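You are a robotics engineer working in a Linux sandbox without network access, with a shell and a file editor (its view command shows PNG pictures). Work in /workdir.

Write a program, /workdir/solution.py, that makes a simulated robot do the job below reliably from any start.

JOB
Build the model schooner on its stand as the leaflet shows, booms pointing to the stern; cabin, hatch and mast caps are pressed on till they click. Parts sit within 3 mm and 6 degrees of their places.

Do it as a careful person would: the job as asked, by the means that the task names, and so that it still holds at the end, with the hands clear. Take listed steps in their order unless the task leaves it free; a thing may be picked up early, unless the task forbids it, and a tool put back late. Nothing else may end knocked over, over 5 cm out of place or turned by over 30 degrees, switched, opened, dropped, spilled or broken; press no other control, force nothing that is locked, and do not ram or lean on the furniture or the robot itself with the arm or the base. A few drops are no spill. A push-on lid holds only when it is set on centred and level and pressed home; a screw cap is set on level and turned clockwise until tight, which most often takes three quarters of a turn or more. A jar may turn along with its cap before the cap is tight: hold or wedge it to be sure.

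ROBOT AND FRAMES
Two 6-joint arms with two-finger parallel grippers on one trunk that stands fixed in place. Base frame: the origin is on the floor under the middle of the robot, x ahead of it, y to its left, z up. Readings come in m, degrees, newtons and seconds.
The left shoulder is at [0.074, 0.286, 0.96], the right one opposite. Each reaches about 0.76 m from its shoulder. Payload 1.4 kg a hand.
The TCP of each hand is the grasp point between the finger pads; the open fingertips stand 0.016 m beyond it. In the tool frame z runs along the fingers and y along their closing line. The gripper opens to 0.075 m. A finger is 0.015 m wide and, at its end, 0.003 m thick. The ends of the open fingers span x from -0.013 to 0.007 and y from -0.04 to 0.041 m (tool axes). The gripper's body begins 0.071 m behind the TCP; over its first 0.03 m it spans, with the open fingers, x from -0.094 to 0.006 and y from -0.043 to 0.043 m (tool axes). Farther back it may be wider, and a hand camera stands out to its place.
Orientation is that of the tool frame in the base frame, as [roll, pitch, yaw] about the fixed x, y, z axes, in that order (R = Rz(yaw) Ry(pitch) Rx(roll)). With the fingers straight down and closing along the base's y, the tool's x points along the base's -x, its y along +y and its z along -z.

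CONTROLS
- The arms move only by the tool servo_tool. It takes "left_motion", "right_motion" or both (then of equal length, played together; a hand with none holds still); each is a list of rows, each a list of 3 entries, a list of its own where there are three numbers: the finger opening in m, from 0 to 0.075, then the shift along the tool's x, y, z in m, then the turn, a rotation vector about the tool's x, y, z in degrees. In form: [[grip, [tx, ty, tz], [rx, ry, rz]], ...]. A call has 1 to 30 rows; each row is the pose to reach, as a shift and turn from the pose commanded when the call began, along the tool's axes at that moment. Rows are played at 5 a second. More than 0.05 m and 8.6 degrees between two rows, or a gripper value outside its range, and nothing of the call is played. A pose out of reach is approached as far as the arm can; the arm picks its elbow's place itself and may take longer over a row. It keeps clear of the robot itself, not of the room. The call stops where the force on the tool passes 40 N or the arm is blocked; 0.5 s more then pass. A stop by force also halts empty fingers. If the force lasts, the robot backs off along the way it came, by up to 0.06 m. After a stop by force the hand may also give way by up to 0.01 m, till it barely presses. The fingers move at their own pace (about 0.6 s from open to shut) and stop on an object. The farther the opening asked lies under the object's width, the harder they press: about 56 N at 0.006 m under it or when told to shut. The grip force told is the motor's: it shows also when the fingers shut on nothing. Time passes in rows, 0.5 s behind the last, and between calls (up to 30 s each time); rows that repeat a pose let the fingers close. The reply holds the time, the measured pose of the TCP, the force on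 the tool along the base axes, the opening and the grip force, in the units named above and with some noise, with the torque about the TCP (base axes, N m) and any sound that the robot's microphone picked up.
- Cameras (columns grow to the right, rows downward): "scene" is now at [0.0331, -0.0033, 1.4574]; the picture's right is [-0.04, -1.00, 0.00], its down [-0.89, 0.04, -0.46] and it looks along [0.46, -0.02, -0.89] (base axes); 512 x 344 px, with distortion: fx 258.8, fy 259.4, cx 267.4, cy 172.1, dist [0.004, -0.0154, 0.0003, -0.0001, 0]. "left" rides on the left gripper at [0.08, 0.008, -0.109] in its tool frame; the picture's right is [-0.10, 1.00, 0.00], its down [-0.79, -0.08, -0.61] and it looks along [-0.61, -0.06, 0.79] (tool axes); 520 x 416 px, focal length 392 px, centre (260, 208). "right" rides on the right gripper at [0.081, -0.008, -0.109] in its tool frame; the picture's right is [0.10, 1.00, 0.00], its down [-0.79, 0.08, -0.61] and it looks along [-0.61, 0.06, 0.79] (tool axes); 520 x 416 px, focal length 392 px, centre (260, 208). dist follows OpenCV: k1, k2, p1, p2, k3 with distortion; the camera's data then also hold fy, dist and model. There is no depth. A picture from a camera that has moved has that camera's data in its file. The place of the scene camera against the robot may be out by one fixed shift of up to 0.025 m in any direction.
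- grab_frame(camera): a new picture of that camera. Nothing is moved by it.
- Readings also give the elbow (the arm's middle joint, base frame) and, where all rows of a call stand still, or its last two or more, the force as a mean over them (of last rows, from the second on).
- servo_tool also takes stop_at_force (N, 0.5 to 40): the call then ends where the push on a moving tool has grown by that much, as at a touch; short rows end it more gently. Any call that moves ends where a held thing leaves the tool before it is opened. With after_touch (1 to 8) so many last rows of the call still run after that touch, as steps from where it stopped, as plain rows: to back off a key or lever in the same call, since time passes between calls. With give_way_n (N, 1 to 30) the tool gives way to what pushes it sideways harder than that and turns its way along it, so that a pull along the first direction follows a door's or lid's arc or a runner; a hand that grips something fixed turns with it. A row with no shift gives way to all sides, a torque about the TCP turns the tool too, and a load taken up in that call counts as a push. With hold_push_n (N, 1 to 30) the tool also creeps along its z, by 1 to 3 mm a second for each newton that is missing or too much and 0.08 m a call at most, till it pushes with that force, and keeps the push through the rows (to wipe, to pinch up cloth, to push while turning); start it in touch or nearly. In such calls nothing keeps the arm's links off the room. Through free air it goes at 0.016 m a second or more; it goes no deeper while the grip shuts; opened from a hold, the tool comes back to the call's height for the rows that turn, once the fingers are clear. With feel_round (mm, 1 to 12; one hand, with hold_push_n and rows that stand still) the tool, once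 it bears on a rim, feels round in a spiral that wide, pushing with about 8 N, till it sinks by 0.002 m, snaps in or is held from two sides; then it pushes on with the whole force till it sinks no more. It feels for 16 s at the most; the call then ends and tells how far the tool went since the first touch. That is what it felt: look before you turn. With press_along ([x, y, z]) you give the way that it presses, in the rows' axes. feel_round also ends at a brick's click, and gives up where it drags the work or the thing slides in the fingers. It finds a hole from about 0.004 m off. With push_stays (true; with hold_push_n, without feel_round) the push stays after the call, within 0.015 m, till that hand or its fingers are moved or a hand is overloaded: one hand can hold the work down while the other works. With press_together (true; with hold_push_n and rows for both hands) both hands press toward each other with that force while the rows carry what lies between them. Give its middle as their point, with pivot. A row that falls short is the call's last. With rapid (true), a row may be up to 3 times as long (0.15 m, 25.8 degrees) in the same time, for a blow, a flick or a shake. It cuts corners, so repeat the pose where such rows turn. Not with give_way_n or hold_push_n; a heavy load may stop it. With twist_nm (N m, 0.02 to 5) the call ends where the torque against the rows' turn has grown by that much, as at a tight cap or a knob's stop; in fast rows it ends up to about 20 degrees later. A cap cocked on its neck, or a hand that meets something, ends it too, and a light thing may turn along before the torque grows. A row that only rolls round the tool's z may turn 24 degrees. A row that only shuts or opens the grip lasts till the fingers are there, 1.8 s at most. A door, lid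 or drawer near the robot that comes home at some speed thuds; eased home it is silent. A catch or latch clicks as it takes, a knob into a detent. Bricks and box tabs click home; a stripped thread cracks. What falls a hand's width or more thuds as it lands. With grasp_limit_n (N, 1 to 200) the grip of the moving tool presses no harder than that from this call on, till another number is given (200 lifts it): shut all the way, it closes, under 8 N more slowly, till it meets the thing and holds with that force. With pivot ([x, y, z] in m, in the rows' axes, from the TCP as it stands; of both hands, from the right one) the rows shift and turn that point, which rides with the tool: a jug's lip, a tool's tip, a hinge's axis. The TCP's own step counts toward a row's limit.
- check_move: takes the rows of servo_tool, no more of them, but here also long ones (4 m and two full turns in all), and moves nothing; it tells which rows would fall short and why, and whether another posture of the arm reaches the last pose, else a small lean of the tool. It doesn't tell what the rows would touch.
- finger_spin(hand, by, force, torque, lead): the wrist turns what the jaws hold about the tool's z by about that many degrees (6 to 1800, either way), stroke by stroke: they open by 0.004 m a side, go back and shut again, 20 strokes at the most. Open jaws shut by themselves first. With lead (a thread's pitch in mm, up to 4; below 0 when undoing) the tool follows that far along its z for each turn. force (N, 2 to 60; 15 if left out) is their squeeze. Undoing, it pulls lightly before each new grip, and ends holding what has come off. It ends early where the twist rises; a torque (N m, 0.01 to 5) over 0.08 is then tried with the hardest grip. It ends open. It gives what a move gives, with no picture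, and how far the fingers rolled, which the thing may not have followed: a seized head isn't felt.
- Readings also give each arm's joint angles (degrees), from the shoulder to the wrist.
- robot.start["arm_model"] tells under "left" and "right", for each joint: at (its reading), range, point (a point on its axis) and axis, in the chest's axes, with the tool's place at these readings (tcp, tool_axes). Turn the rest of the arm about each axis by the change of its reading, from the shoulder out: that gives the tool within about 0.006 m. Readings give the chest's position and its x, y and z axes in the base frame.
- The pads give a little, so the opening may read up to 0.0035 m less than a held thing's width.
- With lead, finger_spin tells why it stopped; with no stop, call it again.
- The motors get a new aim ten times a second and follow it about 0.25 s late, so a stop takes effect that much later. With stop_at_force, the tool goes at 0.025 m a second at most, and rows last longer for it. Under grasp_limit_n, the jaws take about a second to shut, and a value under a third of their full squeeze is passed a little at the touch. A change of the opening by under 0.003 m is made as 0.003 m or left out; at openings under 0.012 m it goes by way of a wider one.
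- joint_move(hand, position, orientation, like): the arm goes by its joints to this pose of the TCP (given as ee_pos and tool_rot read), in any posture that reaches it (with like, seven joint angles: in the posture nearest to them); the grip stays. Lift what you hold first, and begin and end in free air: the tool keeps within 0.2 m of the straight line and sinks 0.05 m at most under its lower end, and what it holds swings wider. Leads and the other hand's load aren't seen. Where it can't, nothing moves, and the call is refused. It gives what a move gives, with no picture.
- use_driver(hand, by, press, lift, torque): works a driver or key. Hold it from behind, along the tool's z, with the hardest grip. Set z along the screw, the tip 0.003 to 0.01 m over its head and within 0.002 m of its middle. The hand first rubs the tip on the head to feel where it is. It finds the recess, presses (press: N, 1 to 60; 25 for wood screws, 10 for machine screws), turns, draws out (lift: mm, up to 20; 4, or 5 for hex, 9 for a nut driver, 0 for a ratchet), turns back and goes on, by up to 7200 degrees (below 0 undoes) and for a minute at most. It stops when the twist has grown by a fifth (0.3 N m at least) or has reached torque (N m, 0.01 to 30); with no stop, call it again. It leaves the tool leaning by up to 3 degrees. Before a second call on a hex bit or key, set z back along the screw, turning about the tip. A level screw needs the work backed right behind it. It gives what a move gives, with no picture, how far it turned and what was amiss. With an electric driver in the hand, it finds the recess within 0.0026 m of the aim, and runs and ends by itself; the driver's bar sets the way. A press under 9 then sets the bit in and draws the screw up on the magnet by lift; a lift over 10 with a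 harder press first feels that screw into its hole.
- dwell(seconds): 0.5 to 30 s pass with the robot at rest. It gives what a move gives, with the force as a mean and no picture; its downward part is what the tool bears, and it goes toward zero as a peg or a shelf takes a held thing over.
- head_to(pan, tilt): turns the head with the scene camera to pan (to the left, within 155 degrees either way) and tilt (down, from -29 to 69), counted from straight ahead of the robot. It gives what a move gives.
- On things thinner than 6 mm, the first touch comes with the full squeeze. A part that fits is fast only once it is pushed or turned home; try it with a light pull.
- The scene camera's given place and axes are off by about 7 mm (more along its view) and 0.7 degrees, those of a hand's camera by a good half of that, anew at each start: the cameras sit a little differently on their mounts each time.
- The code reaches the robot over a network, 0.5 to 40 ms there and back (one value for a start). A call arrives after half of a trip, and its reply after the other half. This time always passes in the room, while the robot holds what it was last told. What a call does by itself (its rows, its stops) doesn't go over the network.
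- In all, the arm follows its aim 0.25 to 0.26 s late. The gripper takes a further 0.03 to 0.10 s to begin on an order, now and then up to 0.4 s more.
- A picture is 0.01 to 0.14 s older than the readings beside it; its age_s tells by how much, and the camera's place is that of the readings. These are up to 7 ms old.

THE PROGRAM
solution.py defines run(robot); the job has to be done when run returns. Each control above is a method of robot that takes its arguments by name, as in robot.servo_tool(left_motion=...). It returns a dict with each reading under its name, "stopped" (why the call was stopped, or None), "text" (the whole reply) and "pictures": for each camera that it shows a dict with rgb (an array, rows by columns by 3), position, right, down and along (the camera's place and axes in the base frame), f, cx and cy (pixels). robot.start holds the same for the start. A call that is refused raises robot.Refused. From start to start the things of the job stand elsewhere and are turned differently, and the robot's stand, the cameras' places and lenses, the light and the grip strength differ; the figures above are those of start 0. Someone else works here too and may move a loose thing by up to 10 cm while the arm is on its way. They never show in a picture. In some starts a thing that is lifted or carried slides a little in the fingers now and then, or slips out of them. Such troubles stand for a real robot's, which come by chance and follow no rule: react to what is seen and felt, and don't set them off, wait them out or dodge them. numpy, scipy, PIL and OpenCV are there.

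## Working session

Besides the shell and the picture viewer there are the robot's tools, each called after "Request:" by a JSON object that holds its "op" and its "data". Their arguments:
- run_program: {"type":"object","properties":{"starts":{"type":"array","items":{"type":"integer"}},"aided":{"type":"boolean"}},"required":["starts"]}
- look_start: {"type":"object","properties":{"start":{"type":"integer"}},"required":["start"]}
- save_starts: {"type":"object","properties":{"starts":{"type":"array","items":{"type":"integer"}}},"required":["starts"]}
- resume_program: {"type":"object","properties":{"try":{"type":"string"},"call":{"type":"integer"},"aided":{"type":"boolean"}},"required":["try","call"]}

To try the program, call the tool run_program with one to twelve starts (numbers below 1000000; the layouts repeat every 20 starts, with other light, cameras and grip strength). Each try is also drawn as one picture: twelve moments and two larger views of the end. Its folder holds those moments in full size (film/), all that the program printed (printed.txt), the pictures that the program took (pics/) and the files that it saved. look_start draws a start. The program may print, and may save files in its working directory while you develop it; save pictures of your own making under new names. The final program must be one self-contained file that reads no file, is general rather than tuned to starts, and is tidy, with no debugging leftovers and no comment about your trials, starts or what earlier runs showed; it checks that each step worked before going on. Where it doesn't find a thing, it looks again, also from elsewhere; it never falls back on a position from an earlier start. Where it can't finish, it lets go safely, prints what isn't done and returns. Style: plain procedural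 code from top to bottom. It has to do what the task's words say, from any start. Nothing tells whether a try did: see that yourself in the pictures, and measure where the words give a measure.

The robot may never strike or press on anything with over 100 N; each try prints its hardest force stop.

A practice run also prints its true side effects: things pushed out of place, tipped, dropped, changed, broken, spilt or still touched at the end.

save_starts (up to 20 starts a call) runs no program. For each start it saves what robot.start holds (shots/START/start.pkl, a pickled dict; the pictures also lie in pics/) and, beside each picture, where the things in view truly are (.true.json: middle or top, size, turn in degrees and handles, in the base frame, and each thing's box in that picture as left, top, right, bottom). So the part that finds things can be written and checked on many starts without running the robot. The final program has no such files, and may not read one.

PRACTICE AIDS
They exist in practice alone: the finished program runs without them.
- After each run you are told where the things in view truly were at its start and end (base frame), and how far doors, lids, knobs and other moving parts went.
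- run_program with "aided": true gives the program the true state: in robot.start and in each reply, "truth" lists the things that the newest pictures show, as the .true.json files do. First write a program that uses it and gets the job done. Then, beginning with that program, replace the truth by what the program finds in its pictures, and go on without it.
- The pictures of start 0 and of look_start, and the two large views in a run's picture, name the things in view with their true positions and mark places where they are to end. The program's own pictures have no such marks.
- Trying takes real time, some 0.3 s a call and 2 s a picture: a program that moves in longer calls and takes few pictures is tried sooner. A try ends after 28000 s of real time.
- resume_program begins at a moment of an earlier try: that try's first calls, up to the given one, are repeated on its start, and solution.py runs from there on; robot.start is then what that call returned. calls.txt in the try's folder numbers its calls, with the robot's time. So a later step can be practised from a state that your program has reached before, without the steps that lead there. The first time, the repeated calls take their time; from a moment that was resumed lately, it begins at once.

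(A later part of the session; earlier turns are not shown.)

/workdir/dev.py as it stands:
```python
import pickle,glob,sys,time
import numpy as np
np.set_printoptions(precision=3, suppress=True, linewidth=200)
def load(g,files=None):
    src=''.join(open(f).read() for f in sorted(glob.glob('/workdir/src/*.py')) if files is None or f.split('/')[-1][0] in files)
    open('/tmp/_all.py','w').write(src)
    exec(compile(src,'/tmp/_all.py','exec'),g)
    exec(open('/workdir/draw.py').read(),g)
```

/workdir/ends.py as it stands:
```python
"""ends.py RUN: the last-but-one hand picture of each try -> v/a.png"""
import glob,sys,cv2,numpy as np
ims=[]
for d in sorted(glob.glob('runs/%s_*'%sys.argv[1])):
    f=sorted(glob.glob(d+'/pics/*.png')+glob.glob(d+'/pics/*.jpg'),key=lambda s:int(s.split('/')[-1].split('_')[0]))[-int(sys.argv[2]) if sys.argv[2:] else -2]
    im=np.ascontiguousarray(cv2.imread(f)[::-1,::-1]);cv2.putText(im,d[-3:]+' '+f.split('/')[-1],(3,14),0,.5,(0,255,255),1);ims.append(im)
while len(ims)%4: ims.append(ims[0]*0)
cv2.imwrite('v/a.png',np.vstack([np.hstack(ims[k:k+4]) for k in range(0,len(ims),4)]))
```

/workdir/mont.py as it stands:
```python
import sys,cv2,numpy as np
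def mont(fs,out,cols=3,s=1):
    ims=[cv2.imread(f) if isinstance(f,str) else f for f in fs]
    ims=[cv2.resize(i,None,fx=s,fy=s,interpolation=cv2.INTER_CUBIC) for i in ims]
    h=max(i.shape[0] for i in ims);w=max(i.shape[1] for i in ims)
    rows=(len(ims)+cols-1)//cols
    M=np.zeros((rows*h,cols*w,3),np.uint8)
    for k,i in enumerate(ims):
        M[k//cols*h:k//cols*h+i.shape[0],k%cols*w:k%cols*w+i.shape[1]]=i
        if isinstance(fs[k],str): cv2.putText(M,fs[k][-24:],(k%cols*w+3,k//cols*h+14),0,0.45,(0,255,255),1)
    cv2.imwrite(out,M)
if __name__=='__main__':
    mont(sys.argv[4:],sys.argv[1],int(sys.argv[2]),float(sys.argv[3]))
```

```bash
cd /workdir && export OMP_NUM_THREADS=1 OPENBLAS_NUM_THREADS=1; sed -n 275,352p src/f_motion.py; python ends.py 024; python t121.py bowsprit $(ls runs | grep 024_) 
```

```text
def run_in(arm, goal, back):
    """Comes to the goal from a little way back, so that each joint always runs in from the same side."""
    q = joints_or_trouble(arm, goal)
    run = joints_for(arm.parent.local, shifted(goal, back)) - q
    run = np.maximum(abs(run), RUN_UP) * np.where(run > -0.02 * DEG, 1, -1)
    run *= min(1, *((leeway(arm, q) + 3 * DEG) / abs(run)), 5 * DEG / abs(run).max())
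    play(arm, [q + run * share for share in (0.7, 1, 1, 0.6, 0.3, 0.15, 0.06, 0, 0)])
    note_trim(arm, q)


def set_opening(arm, opening, squeeze=FULL_SQUEEZE):
    arm.opening = opening
    send(arm, [arm.command] * 2, squeeze)


def ease_grip(arm):
    """Takes the squeeze off a part by steps, so that it doesn't spring from the fingers when they open."""
    for squeeze in (4 * LIGHT_SQUEEZE, LIGHT_SQUEEZE):
        set_opening(arm, arm.opening, squeeze)


# ---------------------------------------------------------------- choosing where to look from

def view_postures(arm, target, distance, count, tilt):
    """Postures in which the camera looks past the fingertips at the target, from about that distance."""
    mount = arm.camera.local
    for _ in range(count):
        yaw, pitch, roll, far, up, side = world.random.uniform(-1, 1, 6)
        axes = turn(Z * yaw * np.pi) @ turn(Y * (pitch + 0.3) * -tilt * DEG) @ turn(X * roll * tilt * 0.7 * DEG) @ DOWN
        sight = mount[:3, :3] @ unit((0.12 * side, -0.2 + 0.1 * up, 1))
        q = reach(arm, frame(target - axes @ (mount[:3, 3] + sight * distance * (1 + 0.12 * far)), axes))
        if q is not None and leeway(arm, q).min() > 3 * DEG:
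            yield q


def view_from(arm, q, without=()):
    """What the arm's camera would have before it in this posture."""
    blockers = placed(thing for thing in world.things if not rides_on(thing, arm) and thing not in without)
    own = moving_bodies(arm, q, OPEN)
    return Record(pose=own[2][1] @ arm.camera.local, focal=392, centre=np.array([260, 208]), size=np.array([520, 416]),
                  blockers=blockers + own[:3] + own[8:] + arm_bodies(other_arm(arm)))


def first_free(arm, postures, avoid=()):
    """The first of these postures that leaves the open hand plenty of room, or None."""
    obstacles = [obstacles_for(arm, other_at=None if load_of(other_arm(arm)) else PARKED), boxed([([PLATFORM, *avoid], 0.02)])]
    return next((q for q in postures if all(gap(moving_bodies(arm, q, OPEN), each) > 0.018 for each in obstacles)), None)


def best_view(arm, things, target, distance, earlier=(), avoid=()):
    """A free posture from which the things show well near the target, from another side than the earlier places, or None."""
    scored = []
    for q in itertools.islice(view_postures(arm, target, distance, 2000, 65), 100):
        amounts = []
        for thing in things:
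            view, pose = view_from(arm, q, [thing]), pose_of(thing)
            edges = visible_edges(thing.shape, pose, view)
            amounts.append(edges.weights @ np.exp(-lengths(carry(pose, thing.shape.points[edges.index]) - target) / 0.06))
        sight = view.pose[:3, 3] - target
        fresh = min([1] + [0.1 + norm(np.cross(unit(sight), unit(place - target))) for place in earlier])
        fresh *= 1 + (len(things) > 1 and in_sight(view_from(arm, q), target[None])[0])
        scored.append((np.prod(amounts) ** (1 / len(things)) * fresh / norm(sight) / (1 + 0.3 * span(q, arm.q)), len(scored), q))
    return first_free(arm, [q for score, _, q in sorted(scored, reverse=True) if score > 0], avoid)


def go_to_see(things, target, distance, earlier=(), avoid=(), arms=None):
    """Brings the camera of an empty hand to where it shows these things. Returns that arm, or None."""
    arms = arms or sorted(world.arms.values(), key=lambda arm: norm(arm.parent.local[:3, 3] - target))
    for factor, arm in itertools.product((1, 1.35, 1.8), arms):
        posture = None if load_of(arm) else best_view(arm, things, target, distance * factor, earlier, avoid)
        if posture is not None:
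            arm.opening = OPEN
            travel(arm, posture)
            return arm
    return None


024_start260 bowsprit -1,-1 | port cask -1,0,-0,-0,-0,-1,-0 | starboard 0,0,0,-0,1 | foremast 1,1,1,1,0,1,1,1 | small gaf 1,1,1,1 | jib 1,1 | large gaf 3,3,1 | end 3,3 | believed 2.4
024_start263 bowsprit 1 | port cask 0,1,1,0,1,0,0,1,0 | starboard 0,0,0,-5,1 | foremast 1,0,0,-0,2 | end 2,-3,-2,2,2,2,2,2,1,1,2,1,2,1,2,1,1,2,2 | believed 1.2
024_start265 bowsprit -1 | port cask 0,-1,-1,-2,-1,-1,-1,-1 | starboard -0,-1,-0,-1 | main mast -1,-1,-1,-2,-1 | foremast 1,6,5,-0,4 | large gaf -0,-0,0,-1 | small gaf 0 | jib 2,-0,1,1,1,-0,1,-0,0,0,1,0,-1,0,-0,2,2,0,2,0,2,0,-6,0,-6,0,2,0,1,0,-5,0,0,1,0,-0,1,0,-6,1,-7,0 | fore cap 1,1 | end 0,0 | believed 0.3
024_start266 bowsprit 1,0 | port cask -1,1,1,-1,0,2,0,-1 | starboard 0,0,0,0,0,2,0,3,1 | main mast 1,0,0,-2 | foremast 1 | large gaf -4,0,0,0,0,0,0 | small gaf 0,4,-6,-7 | jib -8,-7,6 | fore cap -5,-5,-4,-4,-4,-5,-4 | believed -0.5
024_start268 bowsprit -0,1 | port cask -0,1,0,1,1,0,0,0,1,-0,0,0,0 | starboard 1,1,-0,-1,-0,1,0 | main mast 1,1,1,1,1,1,1 | foremast 0,1,0,1 | jib 3,4,3,1,3,4,4,4,3,3,3,4,6,4,5,4,5,3,5,3,1,1,1,1,-0 | end 0 | believed 0.4
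024_start269 bowsprit 1,1 | port cask 2,2,2,2,2,2,3,2,-0,3 | starboard 2,1,2,2,2,2 | foremast 2,2,2,2,2,2 | jib 4,3,3,3,3,3,4,2,3,2,1,3,3,4,3,4,3 | large gaf 4,4 | end 4,5 | believed 4.1
024_start270 bowsprit -0 | port cask -0,4,4,-0,1,0 | starboard -0,1,1,1,2,0 | foremast 1,1,1,1,1,1 | small gaf -3,2,2,1,1,1,1,1 | jib 1,1,-0,2,4,4,2,1 | end 1 | believed 1.2
024_start272 bowsprit 0 | port cask 1,1,1,1,1,1,1 | starboard 1,1,1,2,1 | main mast 1,1,1,1,1 | foremast 1,0,2 | small gaf 0,0 | jib 4,3,3,2,3,3,3,3 | end 3,2 | believed 2.2
024_start273 bowsprit -0 | port cask -1,-0,-1,-1,-1,-0,-1,-0,-0,-1 | starboard -0,-1,-0,-0,1 | main mast 0,-0,-0,-0,-0,-0,-0 | foremast 1,1,1,2,1,2,1,1,1,1,1 | large gaf 1,0,1,-1,1,1 | jib 2,2,1,1,2,1,2,1,1 | end 0,1 | believed 0.7
024_start274 bowsprit -0,-1 | port cask -0,-2,-2,-1,-2,-2,-8,-1,-1 | starboard -2,-1,-1,3,-1,-1,-1,3 | main mast -3 | foremast -1,-1,-1,-1,-1,-0 | large gaf -0,2,2,2 | jib 1,1,1,0,1,2 | fore cap 1 | end 2 | believed 1.3
024_start278 bowsprit 1 | port cask 1,1,1,1,1,1 | starboard 2,0,-0,1,1 | main mast 1 | foremast 1,1,1,2,2,2,2 | large gaf 3,3 | small gaf 3 | jib 4,3,3,3,3,6,4,4 | main cap -1,4,4 | end 4,3 | believed 3.1
```

View /workdir/v/a.png

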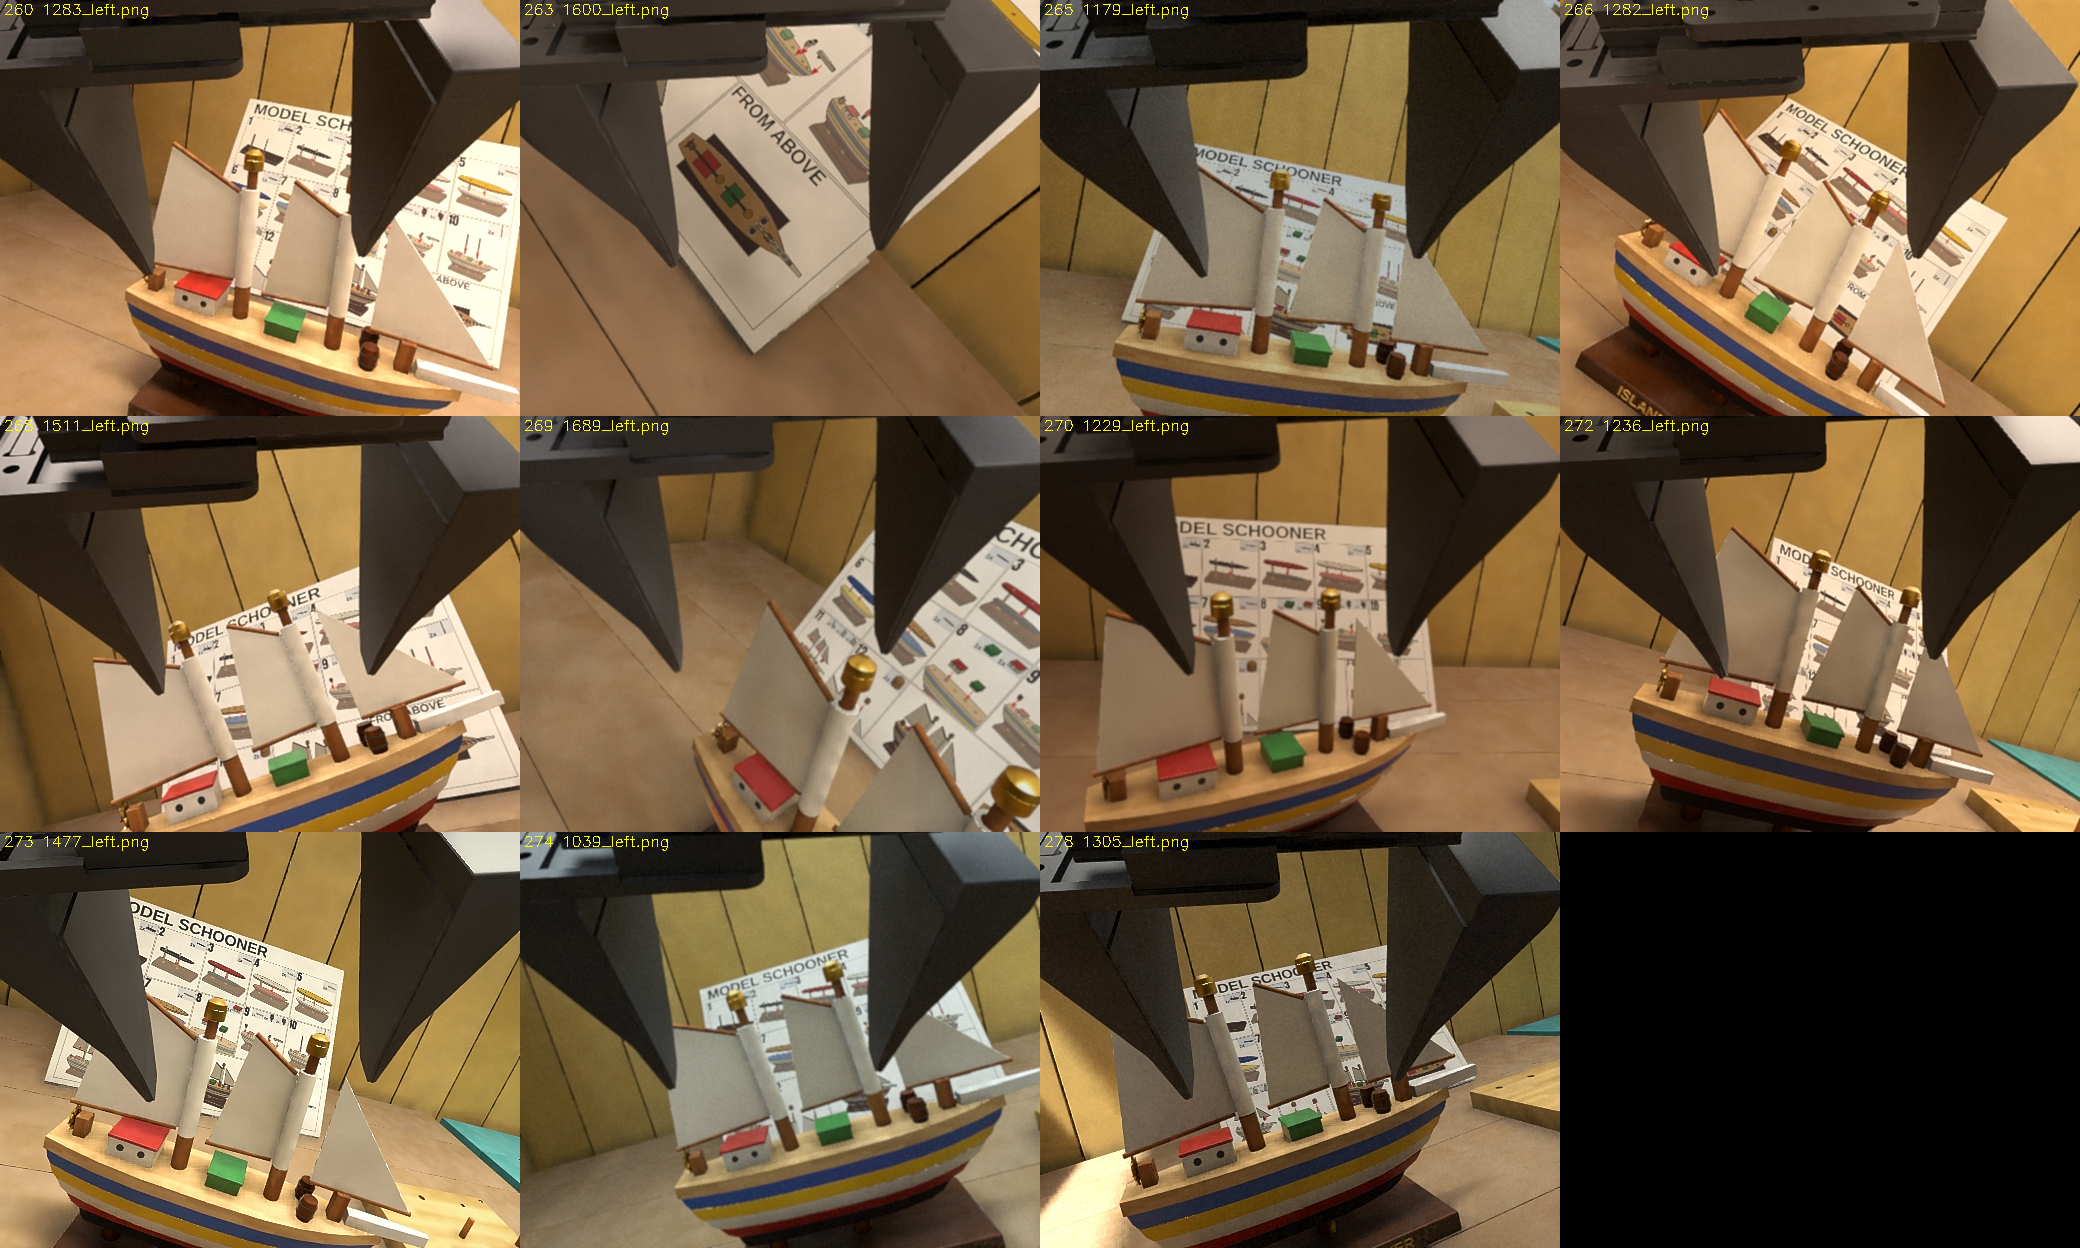

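```bash
cd /workdir && grep -n "large gaff" runs/024_start263/printed.txt | head -40 | cut -c1-170; echo; grep -n "FITTED foremast" -A75 runs/024_start263/printed.txt | sed 's/  */ /g' | cut -c1-170
```

```text
39: 182   inspect large gaff [ 528.5 -186.6  763.3] #26 #27 large gaff 0.70/1.00/92 large gaff 0.35/0.48/16
664:1732 large gaff right legs 1  value 5.6 width 13.7 tilt 53 to [452.7 168.9 865.7]
705:1829   seat large gaff [ 0.   0.   0.  -0.   0.  -0.9]
706:Trouble: the large gaff doesn't sit as it should
713:1877   inspect large gaff [516.5 151.2 740. ] #328 #329 large gaff 0.07/0.15/-38 large gaff 0.02/0.10/-42
728:1963   inspect large gaff [ 506.3 -275.7  763.1] #344 #345 large gaff 0.20/0.31/-9 large gaff 0.29/0.28/-19
729:1974   inspect large gaff [ 272.8 -489.   746.8] #346 #347 large gaff 0.14/0.32/-15 large gaff 0.15/0.33/-16
730:1993   inspect large gaff [ 272.2 -484.9  746.9] #348 #349 large gaff 0.24/0.35/-11 large gaff 0.23/0.33/-16
731:1993 THINGS missing ['large gaff'] off ('stand',) ('jib',) ('small ',) ('cap',) ('cap',)
734:2002   seat large gaff [0. 0. 0. 0. 0. 0.]
749:2083   inspect large gaff [ 506.6 -276.5  764.4] #366 #367 large gaff 0.21/0.44/-4 large gaff 0.13/0.13/-49
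750:2106   inspect large gaff [715.1  80.9 746. ] #368 #369 large gaff 0.44/0.65/22 large gaff 0.23/0.38/13
751:2106   room large gaff inf [] None
752:Trouble: there is no way to move the large gaff
758:2172   inspect large gaff [870.7  97.2 747.3] #374 #375 large gaff 0.36/0.60/26 large gaff 0.37/0.66/22
760:2172   room large gaff inf [] None
761:Trouble: there is no way to move the large gaff
766:2228   inspect large gaff [686.   79.1 746.6] #379 #380 large gaff 0.49/0.72/33 large gaff 0.51/0.72/32
768:2228   room large gaff inf [] None
769:Trouble: there is no way to move the large gaff
775:2300   inspect large gaff [817.    4.5 740.1] #385 #386 large gaff 0.23/0.32/3 large gaff 0.25/0.42/-6
776:2311   inspect large gaff [815.9   4.3 740.1] #387 #388 large gaff 0.25/0.52/1 large gaff 0.00/0.00/0
777:2320   inspect large gaff [804.    3.  740.2] #389 #390 large gaff 0.50/0.62/7 large gaff 0.43/0.49/0
778:2328   inspect large gaff [812.5   3.5 739.8] #391 #392 large gaff 0.00/0.00/0 large gaff 0.00/0.00/0
779:2343   inspect large gaff [691.9 108.3 740. ] #393 #394 large gaff 0.24/0.49/12 large gaff 0.14/0.39/-2
780:2358   inspect large gaff [765.6  86.2 746.2] #395 #396 large gaff 0.50/0.78/25 large gaff 0.14/0.29/16
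782:2358   room large gaff inf [] None
783:Trouble: there is no way to move the large gaff
788:2413   inspect large gaff [770.8 177.  746.8] #400 #401 large gaff 0.57/0.89/23 large gaff 0.56/0.87/22
790:2413   room large gaff inf [] None
791:Trouble: there is no way to move the large gaff
796:2456   inspect large gaff [816.2  52.1 740. ] #405 #406 large gaff 0.12/0.23/1 large gaff 0.00/0.00/0
797:2471   inspect large gaff [686.4 161.9 740.5] #407 #408 large gaff 0.22/0.49/11 large gaff 0.19/0.47/9
798:2488   inspect large gaff [841.1   5.8 740.1] #409 #410 large gaff 0.27/0.36/14 large gaff 0.15/0.44/-3
799:2509   inspect large gaff [793.9   0.1 740.3] #411 #412 large gaff 0.33/0.47/4 large gaff 0.13/0.20/1
800:2519   inspect large gaff [809.4   2.5 740. ] #413 #414 large gaff 0.00/0.00/-0 large gaff 0.05/0.18/-4
801:2529   inspect large gaff [804.4   1.5 740.3] #415 #416 large gaff 0.33/0.40/1 large gaff 0.12/0.17/-2
802:2545   inspect large gaff [772.8 164.3 746.9] #417 #418 large gaff 0.69/0.97/24 large gaff 0.56/0.83/22
804:2545   room large gaff inf [] None
805:Trouble: there is no way to move the large gaff

663:1732 FITTED foremast
664-1732 large gaff right legs 1 value 5.6 width 13.7 tilt 53 to [452.7 168.9 865.7]
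665-1744 #306 hover large 0.66/0.94/68 s1 n18 bad hatch
666-1747 #307 hover large 0.66/0.94/66 s2 n18 bad hatch
667-1751 grip miss [-0.1 0. -0.9]
668-1752 width 12.8 of 13.7 moved [ 0.6 -0.2 0.6]
669-1754 #308 lifted large 0.76/1.06/67 s2 n17
670-1760 #309 over large 0.68/0.96/125 s5 mast unseen n1
671-1770 #310 left large 0.56/0.85/77 s2 mast 0.59/0.91/75 s1 n6
672-1770 seen [-0.6 0.9 8.3]
673-1776 #311 left large 0.52/0.83/170 s1 mast 0.58/0.91/139 s2 n11
674-1776 seen [-2. 0.8 8. ]
675-1779 run in 1.2 4.9
676-1782 run in 1.3 5.6
677-1782 slipped mast None 0.9 1.0 [ 0.2 0.4 0. -4.2 2.6 0. ]
678-1782 #312 left large 0.54/0.84/173 s1 mast 0.68/1.00/141 s6 n11
679-1782 #313 right large 0.64/0.92/125 s4 mast BAD 0.48/0.70/10 s10 n2 bad mast
680-1782 seen [ -5.5 -11.3 4.3]
681-1785 run in 1.8 5.3
682-1787 run in 0.7 7.2
683-1787 #314 left large 0.54/0.85/173 s0 mast 0.67/0.99/140 s3 n11
684-1787 #315 right large 0.68/0.96/125 s2 mast unseen n1
685-1787 seen [-2. -1.4 7. ]
686-1790 run in 0.7 4.9
687-1793 run in 1.7 6.1
688-1793 #316 left large 0.53/0.83/175 s1 mast 0.68/1.01/141 s2 n11
689-1793 #317 right large 0.70/0.97/125 s1 mast unseen n1
690-1793 seen [-2.6 -1.4 5.8]
691-1796 peck 0 0 [ 1.7 0.3 -8.5]
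692-1796 #318 left large 0.49/0.80/182 s0 mast 0.78/1.11/124 s3 n11
693-1796 #319 right large 0.70/0.97/125 s1 mast unseen n1
694-1796 seen [ 1.5 -0.4 -9.1]
695-1802 down 0 [ 4.9 -2.8 58.4]
696-1804 down 0 [ 4.6 -1.8 27.5]
697-1807 down 0 [5.3 0.9 1.4]
698-1808 down 0 [4.3 2.9 0.9]
699-1809 down 1 [ 6.3 3.8 -0.8]
700-1818 slipped mast None 0.97 1.06 [ 0.1 0.1 0. -0.6 1.2 -0. ]
701-1818 #320 check large BAD 0.18/0.36/184 s10 mast 0.65/0.95/73 s13 n11
702-1818 #321 check large BAD 0.13/0.14/159 s3 mast 0.53/0.82/31 s1 n6
703-1829 slipped mast None 0.84 0.98 [ 0.1 0. -0. -0. 1.3 0. ]
704-1829 #322 check large BAD 0.11/0.12/174 s1 mast 0.52/0.84/35 s2 n13
705-1829 seat large gaff [ 0. 0. 0. -0. 0. -0.9]
706-Trouble: the large gaff doesn't sit as it should
707-1829 TROUBLE 
708-1840 #323 confirm large BAD 0.05/0.12/212 s2 n7 bad blue p
709-1844 #324 confirm large BAD 0.12/0.30/177 s6 n12
710-1848 #325 survey n14 bad keel
711-1855 #326 survey n6 bad yellow
712-1859 #327 survey n15 bad yellow keel
713-1877 inspect large gaff [516.5 151.2 740. ] #328 #329 large gaff 0.07/0.15/-38 large gaff 0.02/0.10/-42
714-1887 #330 survey n6
715-1891 #331 survey n0
716-1894 #332 survey n10 bad blue p keel
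717-1900 #333 survey n0
718-1902 #334 survey n0
719-1911 #335 survey n12
720-1917 #336 survey n13
721-1923 #337 survey n4
722-1926 #338 survey n6
723-1934 #339 survey n3
724-1937 #340 survey n2
725-1939 #341 survey n4
726-1942 #342 survey n2
727-1947 #343 survey n4
728-1963 inspect large gaff [ 506.3 -275.7 763.1] #344 #345 large gaff 0.20/0.31/-9 large gaff 0.29/0.28/-19
729-1974 inspect large gaff [ 272.8 -489. 746.8] #346 #347 large gaff 0.14/0.32/-15 large gaff 0.15/0.33/-16
730-1993 inspect large gaff [ 272.2 -484.9 746.9] #348 #349 large gaff 0.24/0.35/-11 large gaff 0.23/0.33/-16
731-1993 THINGS missing ['large gaff'] off ('stand',) ('jib',) ('small ',) ('cap',) ('cap',)
732-1996 #350 check large BAD 0.06/0.14/231 s2 mast 0.72/1.01/38 s0 n7
733-2002 #351 check large BAD 0.08/0.10/182 s1 mast 0.73/1.05/39 s2 n15 bad blue p
734-2002 seat large gaff [0. 0. 0. 0. 0. 0.]
735-2008 #352 survey n15 bad keel
736-2012 #353 survey n14 bad blue p
737-2016 #354 survey n12 bad hatch
738-2020 #355 survey n3
```

```bash
cd /workdir && export OMP_NUM_THREADS=1 OPENBLAS_NUM_THREADS=1; cat shv.py | head -60; python shv.py 1.3 3 024_start263 310 311 312 314 318 320 321 322 323
```

```text
"""shv.py RUN scale cols n[:half] ...  -> v/a.png (overlay of the believed state on logged pictures)"""
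import dev;dev.load(globals());from dev import *
from mont import mont
def shot_view(s):
    v=make_view(dict(rgb=s['rgb'] if s['rgb'].ndim==3 else cv2.imdecode(s['rgb'],1),f=s['focal'],cx=s['centre'][0]+.5,cy=s['centre'][1]+.5,position=s['pose'][:3,3],right=s['pose'][:3,0],down=s['pose'][:3,1],along=s['pose'][:3,2]))
    v.own=[];v.rgb=cv2.imdecode(s['rgb'],1)
    for h,(base,q,w) in s['arms'].items():
        b=arm_bodies(Record(parent=Record(local=base),name=h,q=q,width=w));v.own+=b[:3] if h==s['hand'] else b
    return v
def draw(s,scale,half=None,bare=False):
    v=shot_view(s);T=[(SHAPES[n],p,m) for n,p,m in s['things']];main=[t for t in T if t[2]] or T[:1]
    crop=None
    if half: c=np.clip(project(v,carry(main[0][1],main[0][0].centre*(.3 if main[0][0].radius>.04 else 1))),half,v.size-half);crop=(c[0]-half,c[1]-half,c[0]+half,c[1]+half)
    im=overlay(v,[],scale,crop,flip=False);x0,y0=(int(crop[0]),int(crop[1])) if crop else (0,0)
    for t in ([] if bare else T):
        v.blockers=v.own+[u[:2] for u in T if u is not t]
        for p in (visible_edges(t[0],t[1],v).pixels-(x0,y0)+.5)*scale-.5: cv2.circle(im,(int(p[0]*8),int(p[1]*8)),7,(0,255,0) if t[2] else (255,0,255),-1,cv2.LINE_AA,3)
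    if s['hand']!='scene': im=np.ascontiguousarray(im[::-1,::-1])
    cv2.putText(im,'%d %s %s'%(s['n'],s['what'],s['thing']),(3,12),0,.42,(0,255,255),1);return im
if __name__=='__main__':
    ims=[];scale=float(sys.argv[1]);cols=int(sys.argv[2])
    for a in sys.argv[3:]:
        if '_start' in a: S={s['n']:s for s in pickle.load(open('runs/'+a+'/shots.pkl','rb'))};continue
        n,*h=a.rstrip('b').split(':');ims.append(draw(S[int(n)],scale,int(h[0]) if h else None,a.endswith('b')))
    mont(ims,'v/a.png',cols)
```

View /workdir/v/a.png

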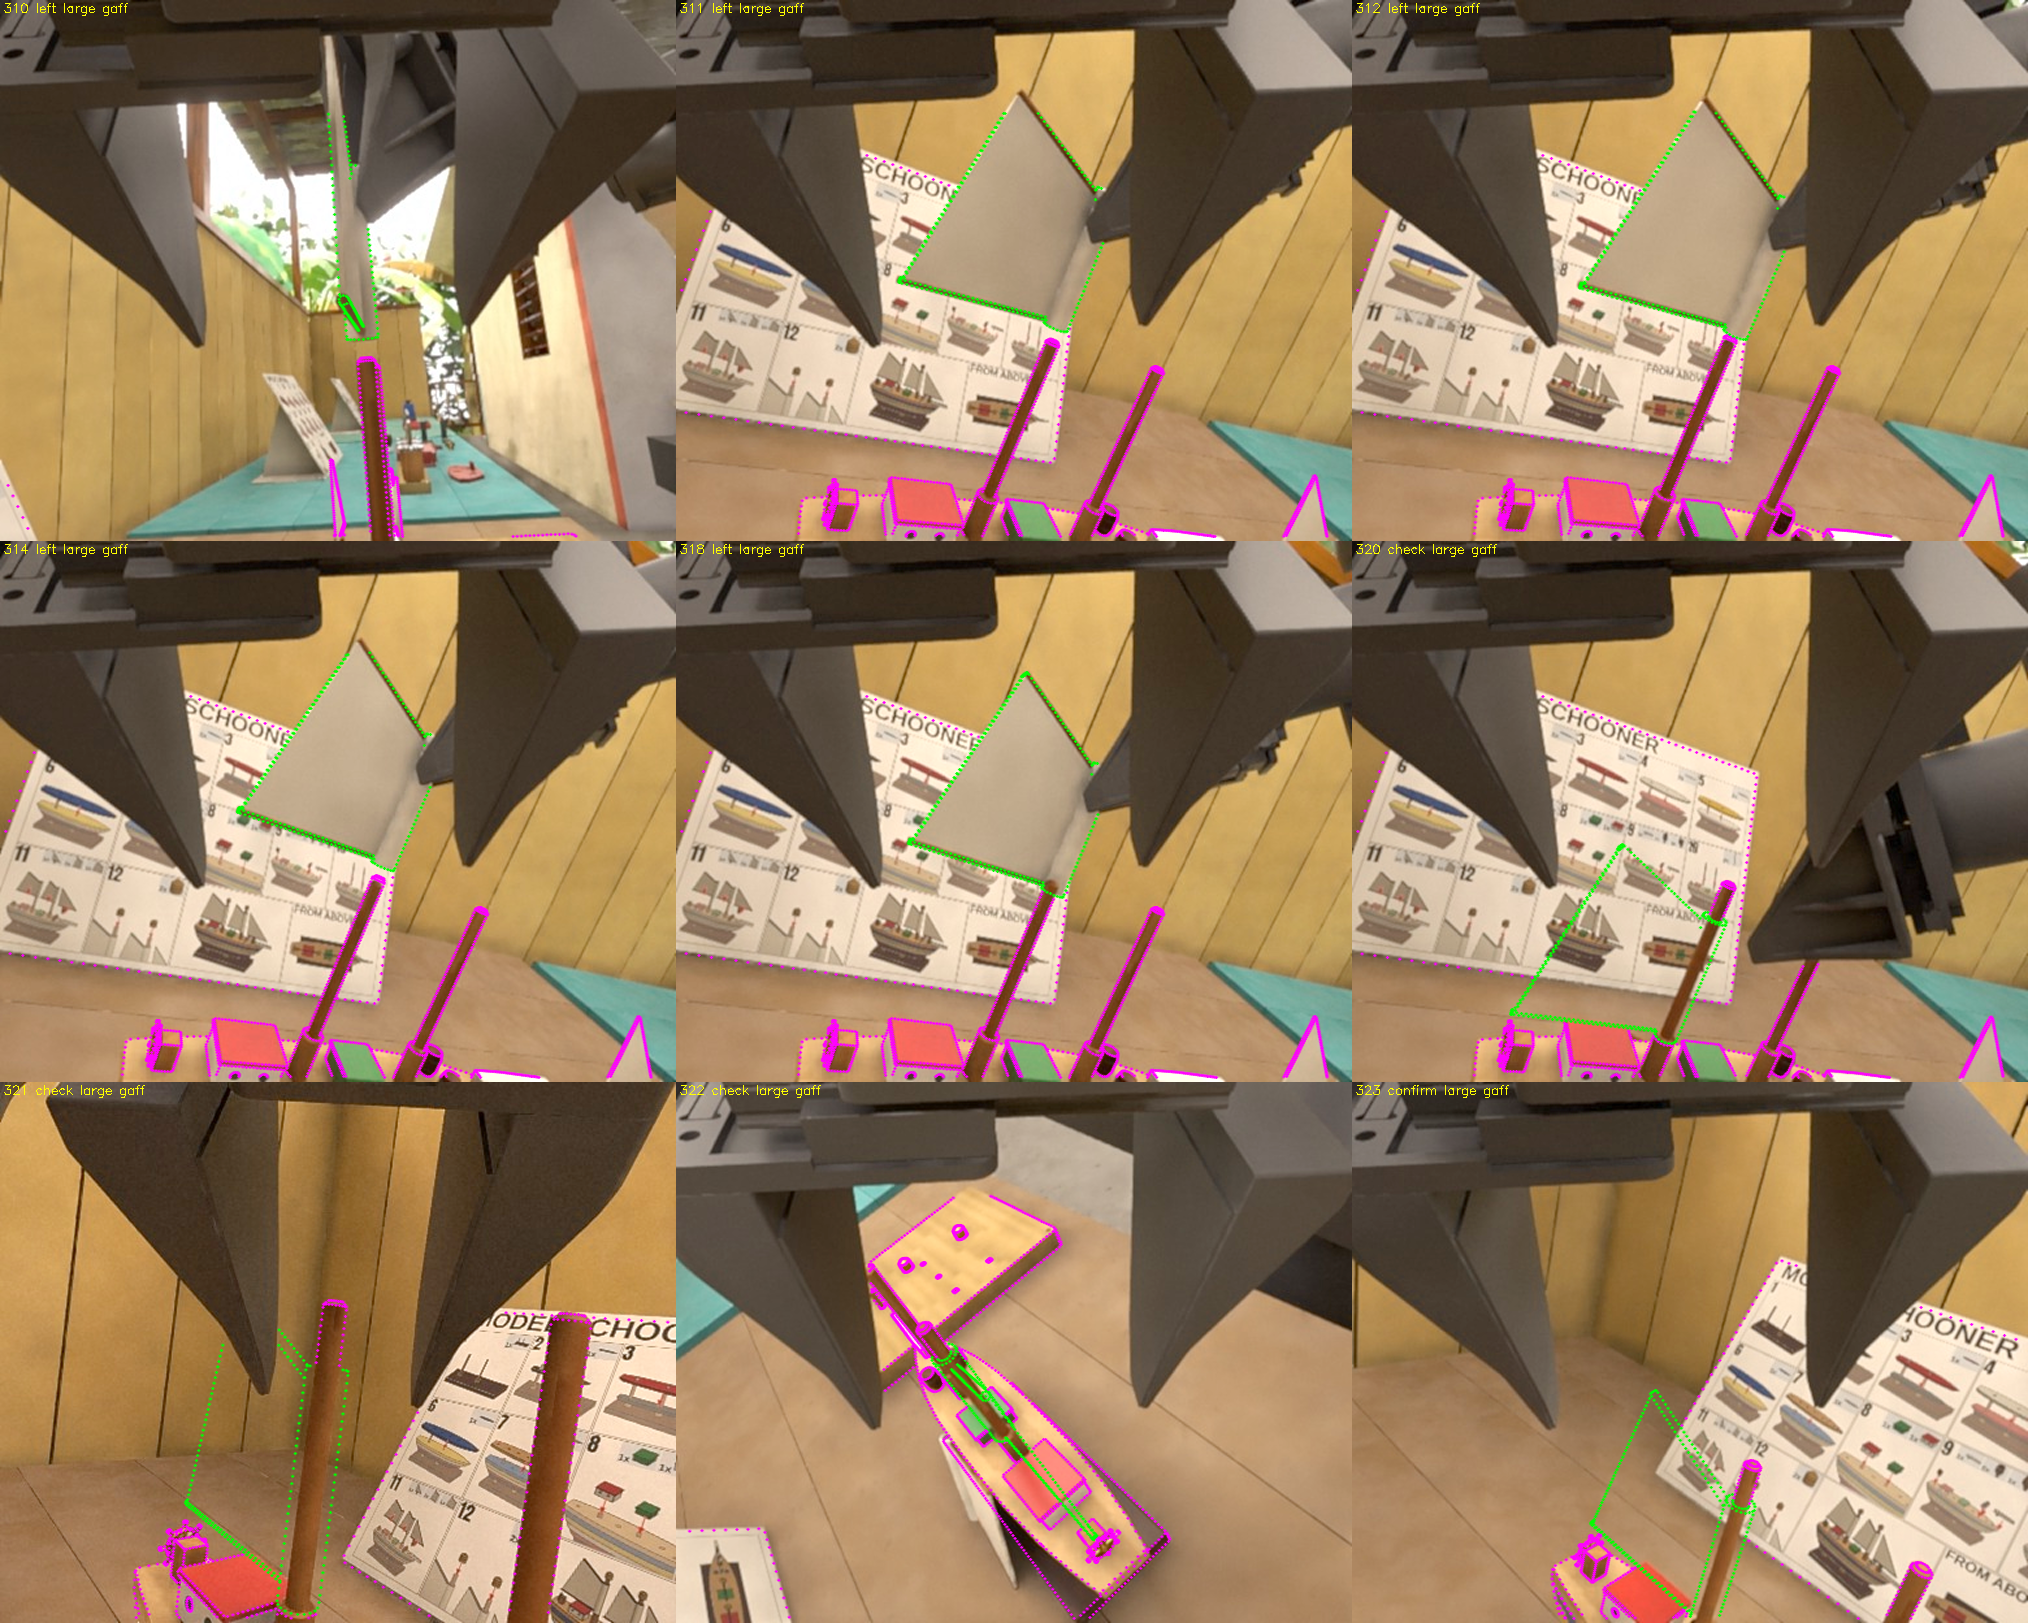

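```bash
cd /workdir && export OMP_NUM_THREADS=1 OPENBLAS_NUM_THREADS=1; ls runs/024_start266 | head -30; (python t121.py jib $(ls runs | grep "024_\|020_" | grep -v 263) 2>&1 | cut -c1-200 > /tmp/j.txt &) ; python t121.py helm $(ls runs | grep 024_) | cut -c1-260; sleep 5; cat /tmp/j.txt
```

```text
calls.txt
film
film.png
log.pkl
pics
printed.txt
shots.pkl
solution.py
state_blue_plank_430.pkl
state_bowsprit_740.pkl
state_cabin_531.pkl
state_deck_466.pkl
state_fore_cap_1168.pkl
state_foremast_889.pkl
state_hatch_645.pkl
state_helm_692.pkl
state_jib_1084.pkl
state_keel_191.pkl
state_large_gaff_925.pkl
state_main_cap_1122.pkl
state_main_mast_853.pkl
state_port_cask_781.pkl
state_red_plank_243.pkl
state_small_gaff_966.pkl
state_starboard_cask_813.pkl
state_white_plank_309.pkl
state_yellow_plank_388.pkl
world.pkl
024_start260 port cask 1,1,1,1,1 | main mast 0 | jib -7 | believed 1.6
024_start263  | believed 0.2
024_start265 helm 2 | main mast 1 | believed 1.1
024_start266 main mast -5,-5,-4 | fore cap -4,-4,-4,-3 | believed -1.6
024_start268 helm 1 | starboard -4 | believed -1.1
024_start269  | believed 0.4
024_start270 main mast -3,10 | jib -11 | end -1 | believed 0.5
024_start272 helm 2 | port cask 1,1,1,1 | believed 0.5
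024_start273  | believed -0.4
024_start274  | believed 2.5
024_start278 helm 2 | main mast -2,-2 | end 7 | believed 0.2
020_start241 jib -3,-4 | main cap -4,-4,-3,-4,-3 | fore cap -4 | small gaf -5,-4,-4,-3,-3,-4,-4 | end -4,-4,-5 | believed -3.6
020_start242 jib -3,-3 | main cap -2,-2,-2,-2 | fore cap -3 | end -4,-3 | believed -3.3
020_start244 jib -1,-5 | main cap -3,-3,-3,-3 | fore cap -4,-3,-3,-3,-3 | end -3,-3 | believed -3.3
020_start247 jib 1,-0 | main cap 1 | fore cap 0 | end -1,1 | believed 0.3
020_start251 jib -1,-0 | main cap -0 | fore cap -1,-0,-0,-1,-0,-1,0,-1,0,-1 | large gaf -1,-1,-1,-0 | end 0,0 | believed -0.2
020_start252 jib -2,-3 | fore cap -3 | large gaf -3,-3 | helm -2,-3,-2,-3,-3,-3 | end -1,-2 | believed -2.1
020_start254 jib 1,-0 | main cap -0 | large gaf -0,-0,-0,0,-0,-0,-0,0,-0,-0,-1,0,-0,-0,-1,4,4,3,3,3,4,3,4,3,4 | small gaf 4,1,3,4,3,4,4 | end 3,3 | believed 3.5
020_start255 jib 1 | main cap 1 | fore cap -0,-0,0,-0,-0,0,-0 | end -2,-1 | believed -0.5
020_start256 jib 2,1 | main cap -0,1,1,1,1,1,1 | large gaf 1,-0 | end -0,-1 | believed -0.1
020_start257 jib -2,-2 | main cap -2,-3,-3,-3,-3,-3,-3 | fore cap -3,-3,-2 | large gaf -3,-3,-3 | end -3 | believed -2.5
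020_start259 jib 0,-0 | fore cap 1,1,1,1,1,0 | helm -0,-1,0,-0,1,-1,1,1,-0,-0 | large gaf -1,-1,-1,0 | end -0,-1 | believed -0.4
024_start260 jib -2,-1 | fore cap -3,-2 | large gaf -3,-2,-2 | end -2,-2 | believed -1.8
024_start265 jib -2,-0 | main cap -1,-1,-1,-1,-1,-1 | fore cap -1,-0,-0,-0,-0 | large gaf -0,-3,0 | end -0,-1 | believed -0.6
024_start266 jib -1,-3 | fore cap -1,-1,-1,-2 | end -3 | believed -2.3
024_start268 jib -1 | main cap -0,2,0,1 | fore cap 1,1,1,1,0,1 | end 1,1 | believed 0.7
024_start269 jib 1,0 | main cap 0 | large gaf -0,0,1 | end -1,1 | believed 0.6
024_start270 jib -3 | fore cap -3,-2 | end -6 | believed -1.0
024_start272 jib 0 | main cap -1 | fore cap 1,-1,-1,-1,-1 | end -2,-1 | believed -0.2
024_start273 jib 0,-2 | fore cap 0 | large gaf -1,-1,0,0,1 | end -1,-0 | believed -0.3
024_start274 jib 3,-0 | main cap 1 | fore cap -0 | large gaf -1,-1,1 | end -1,-0 | believed -0.3
024_start278 jib -1,-2 | main cap -4,0,-2,-1 | fore cap -1,-1,-1,-1,-1 | end -0,-2 | believed -1.8
```

```bash
cd /workdir && for r in $(ls runs | grep 024_); do echo "== $r"; grep -n "FITTED fore cap" -A400 runs/$r/printed.txt | grep "seat \|adjust\|UNFIT\|Trouble\|FITTED\|built\|Not done" | sed 's/  */ /g' | cut -d- -f2- | cut -c1-110; done
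```

```text
== 024_start260
891:2314 FITTED fore cap
2339 seat large gaff [ 0.2 -0.3 0.1 -0.8 -0.4 -5.8]
2339 UNFITTED large gaff
2339 adjust large gaff left [4.6 5.9]
2377 seat large gaff [-0.1 0. 0.2 -0.1 -0.1 0.5]
2377 FITTED large gaff
The schooner is built.
== 024_start263
== 024_start265
876:1944 FITTED fore cap
1971 seat large gaff [ 0.2 -0.2 0.1 -1.1 -0.4 -7.8]
1971 UNFITTED large gaff
1971 adjust large gaff right [6. 7.9]
Trouble: the large gaff isn't where it was
1992 adjust large gaff right [6.2 8. ]
2031 seat large gaff [ 0.2 0.1 0.2 -0.3 -0.2 -0.2]
2031 FITTED large gaff
The schooner is built.
== 024_start266
899:2276 FITTED fore cap
The schooner is built.
== 024_start268
1137:2686 FITTED fore cap
The schooner is built.
== 024_start269
1218:3097 FITTED fore cap
3132 seat helm [-0.2 0.7 0.3 -0.1 0. -0. ]
3148 seat large gaff [ 0.3 -0.3 0.1 -1. -0.6 -9.1]
3148 UNFITTED large gaff
3148 adjust large gaff left [7. 9.2]
3180 seat large gaff [-0.2 0.1 0.2 0.1 -0. -0.2]
3180 FITTED large gaff
3202 seat large gaff [-0.1 0. 0.7 -0.4 0.2 -0.1]
The schooner is built.
== 024_start270
936:2225 FITTED fore cap
The schooner is built.
== 024_start272
877:2210 FITTED fore cap
The schooner is built.
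== 024_start273
943:2602 FITTED fore cap
2632 seat large gaff [ 0.3 -0.4 0.2 -1. -0.2 -4.6]
2632 UNFITTED large gaff
2632 adjust large gaff right [3.8 4.7]
Trouble: the large gaff isn't where it was
2651 adjust large gaff right [3.8 4.7]
2697 seat large gaff [ 0.2 0.1 0.2 -0.2 0.4 0.2]
2697 FITTED large gaff
The schooner is built.
== 024_start274
731:1789 FITTED fore cap
1816 seat large gaff [ 0.2 -0.2 -0.2 -0.5 0.5 6.2]
1816 UNFITTED large gaff
1816 adjust large gaff left [4.3 6.2]
1855 seat large gaff [ 0. 0. 0.2 -0.2 0. 0.6]
1855 FITTED large gaff
The schooner is built.
== 024_start278
910:2312 FITTED fore cap
The schooner is built.
```

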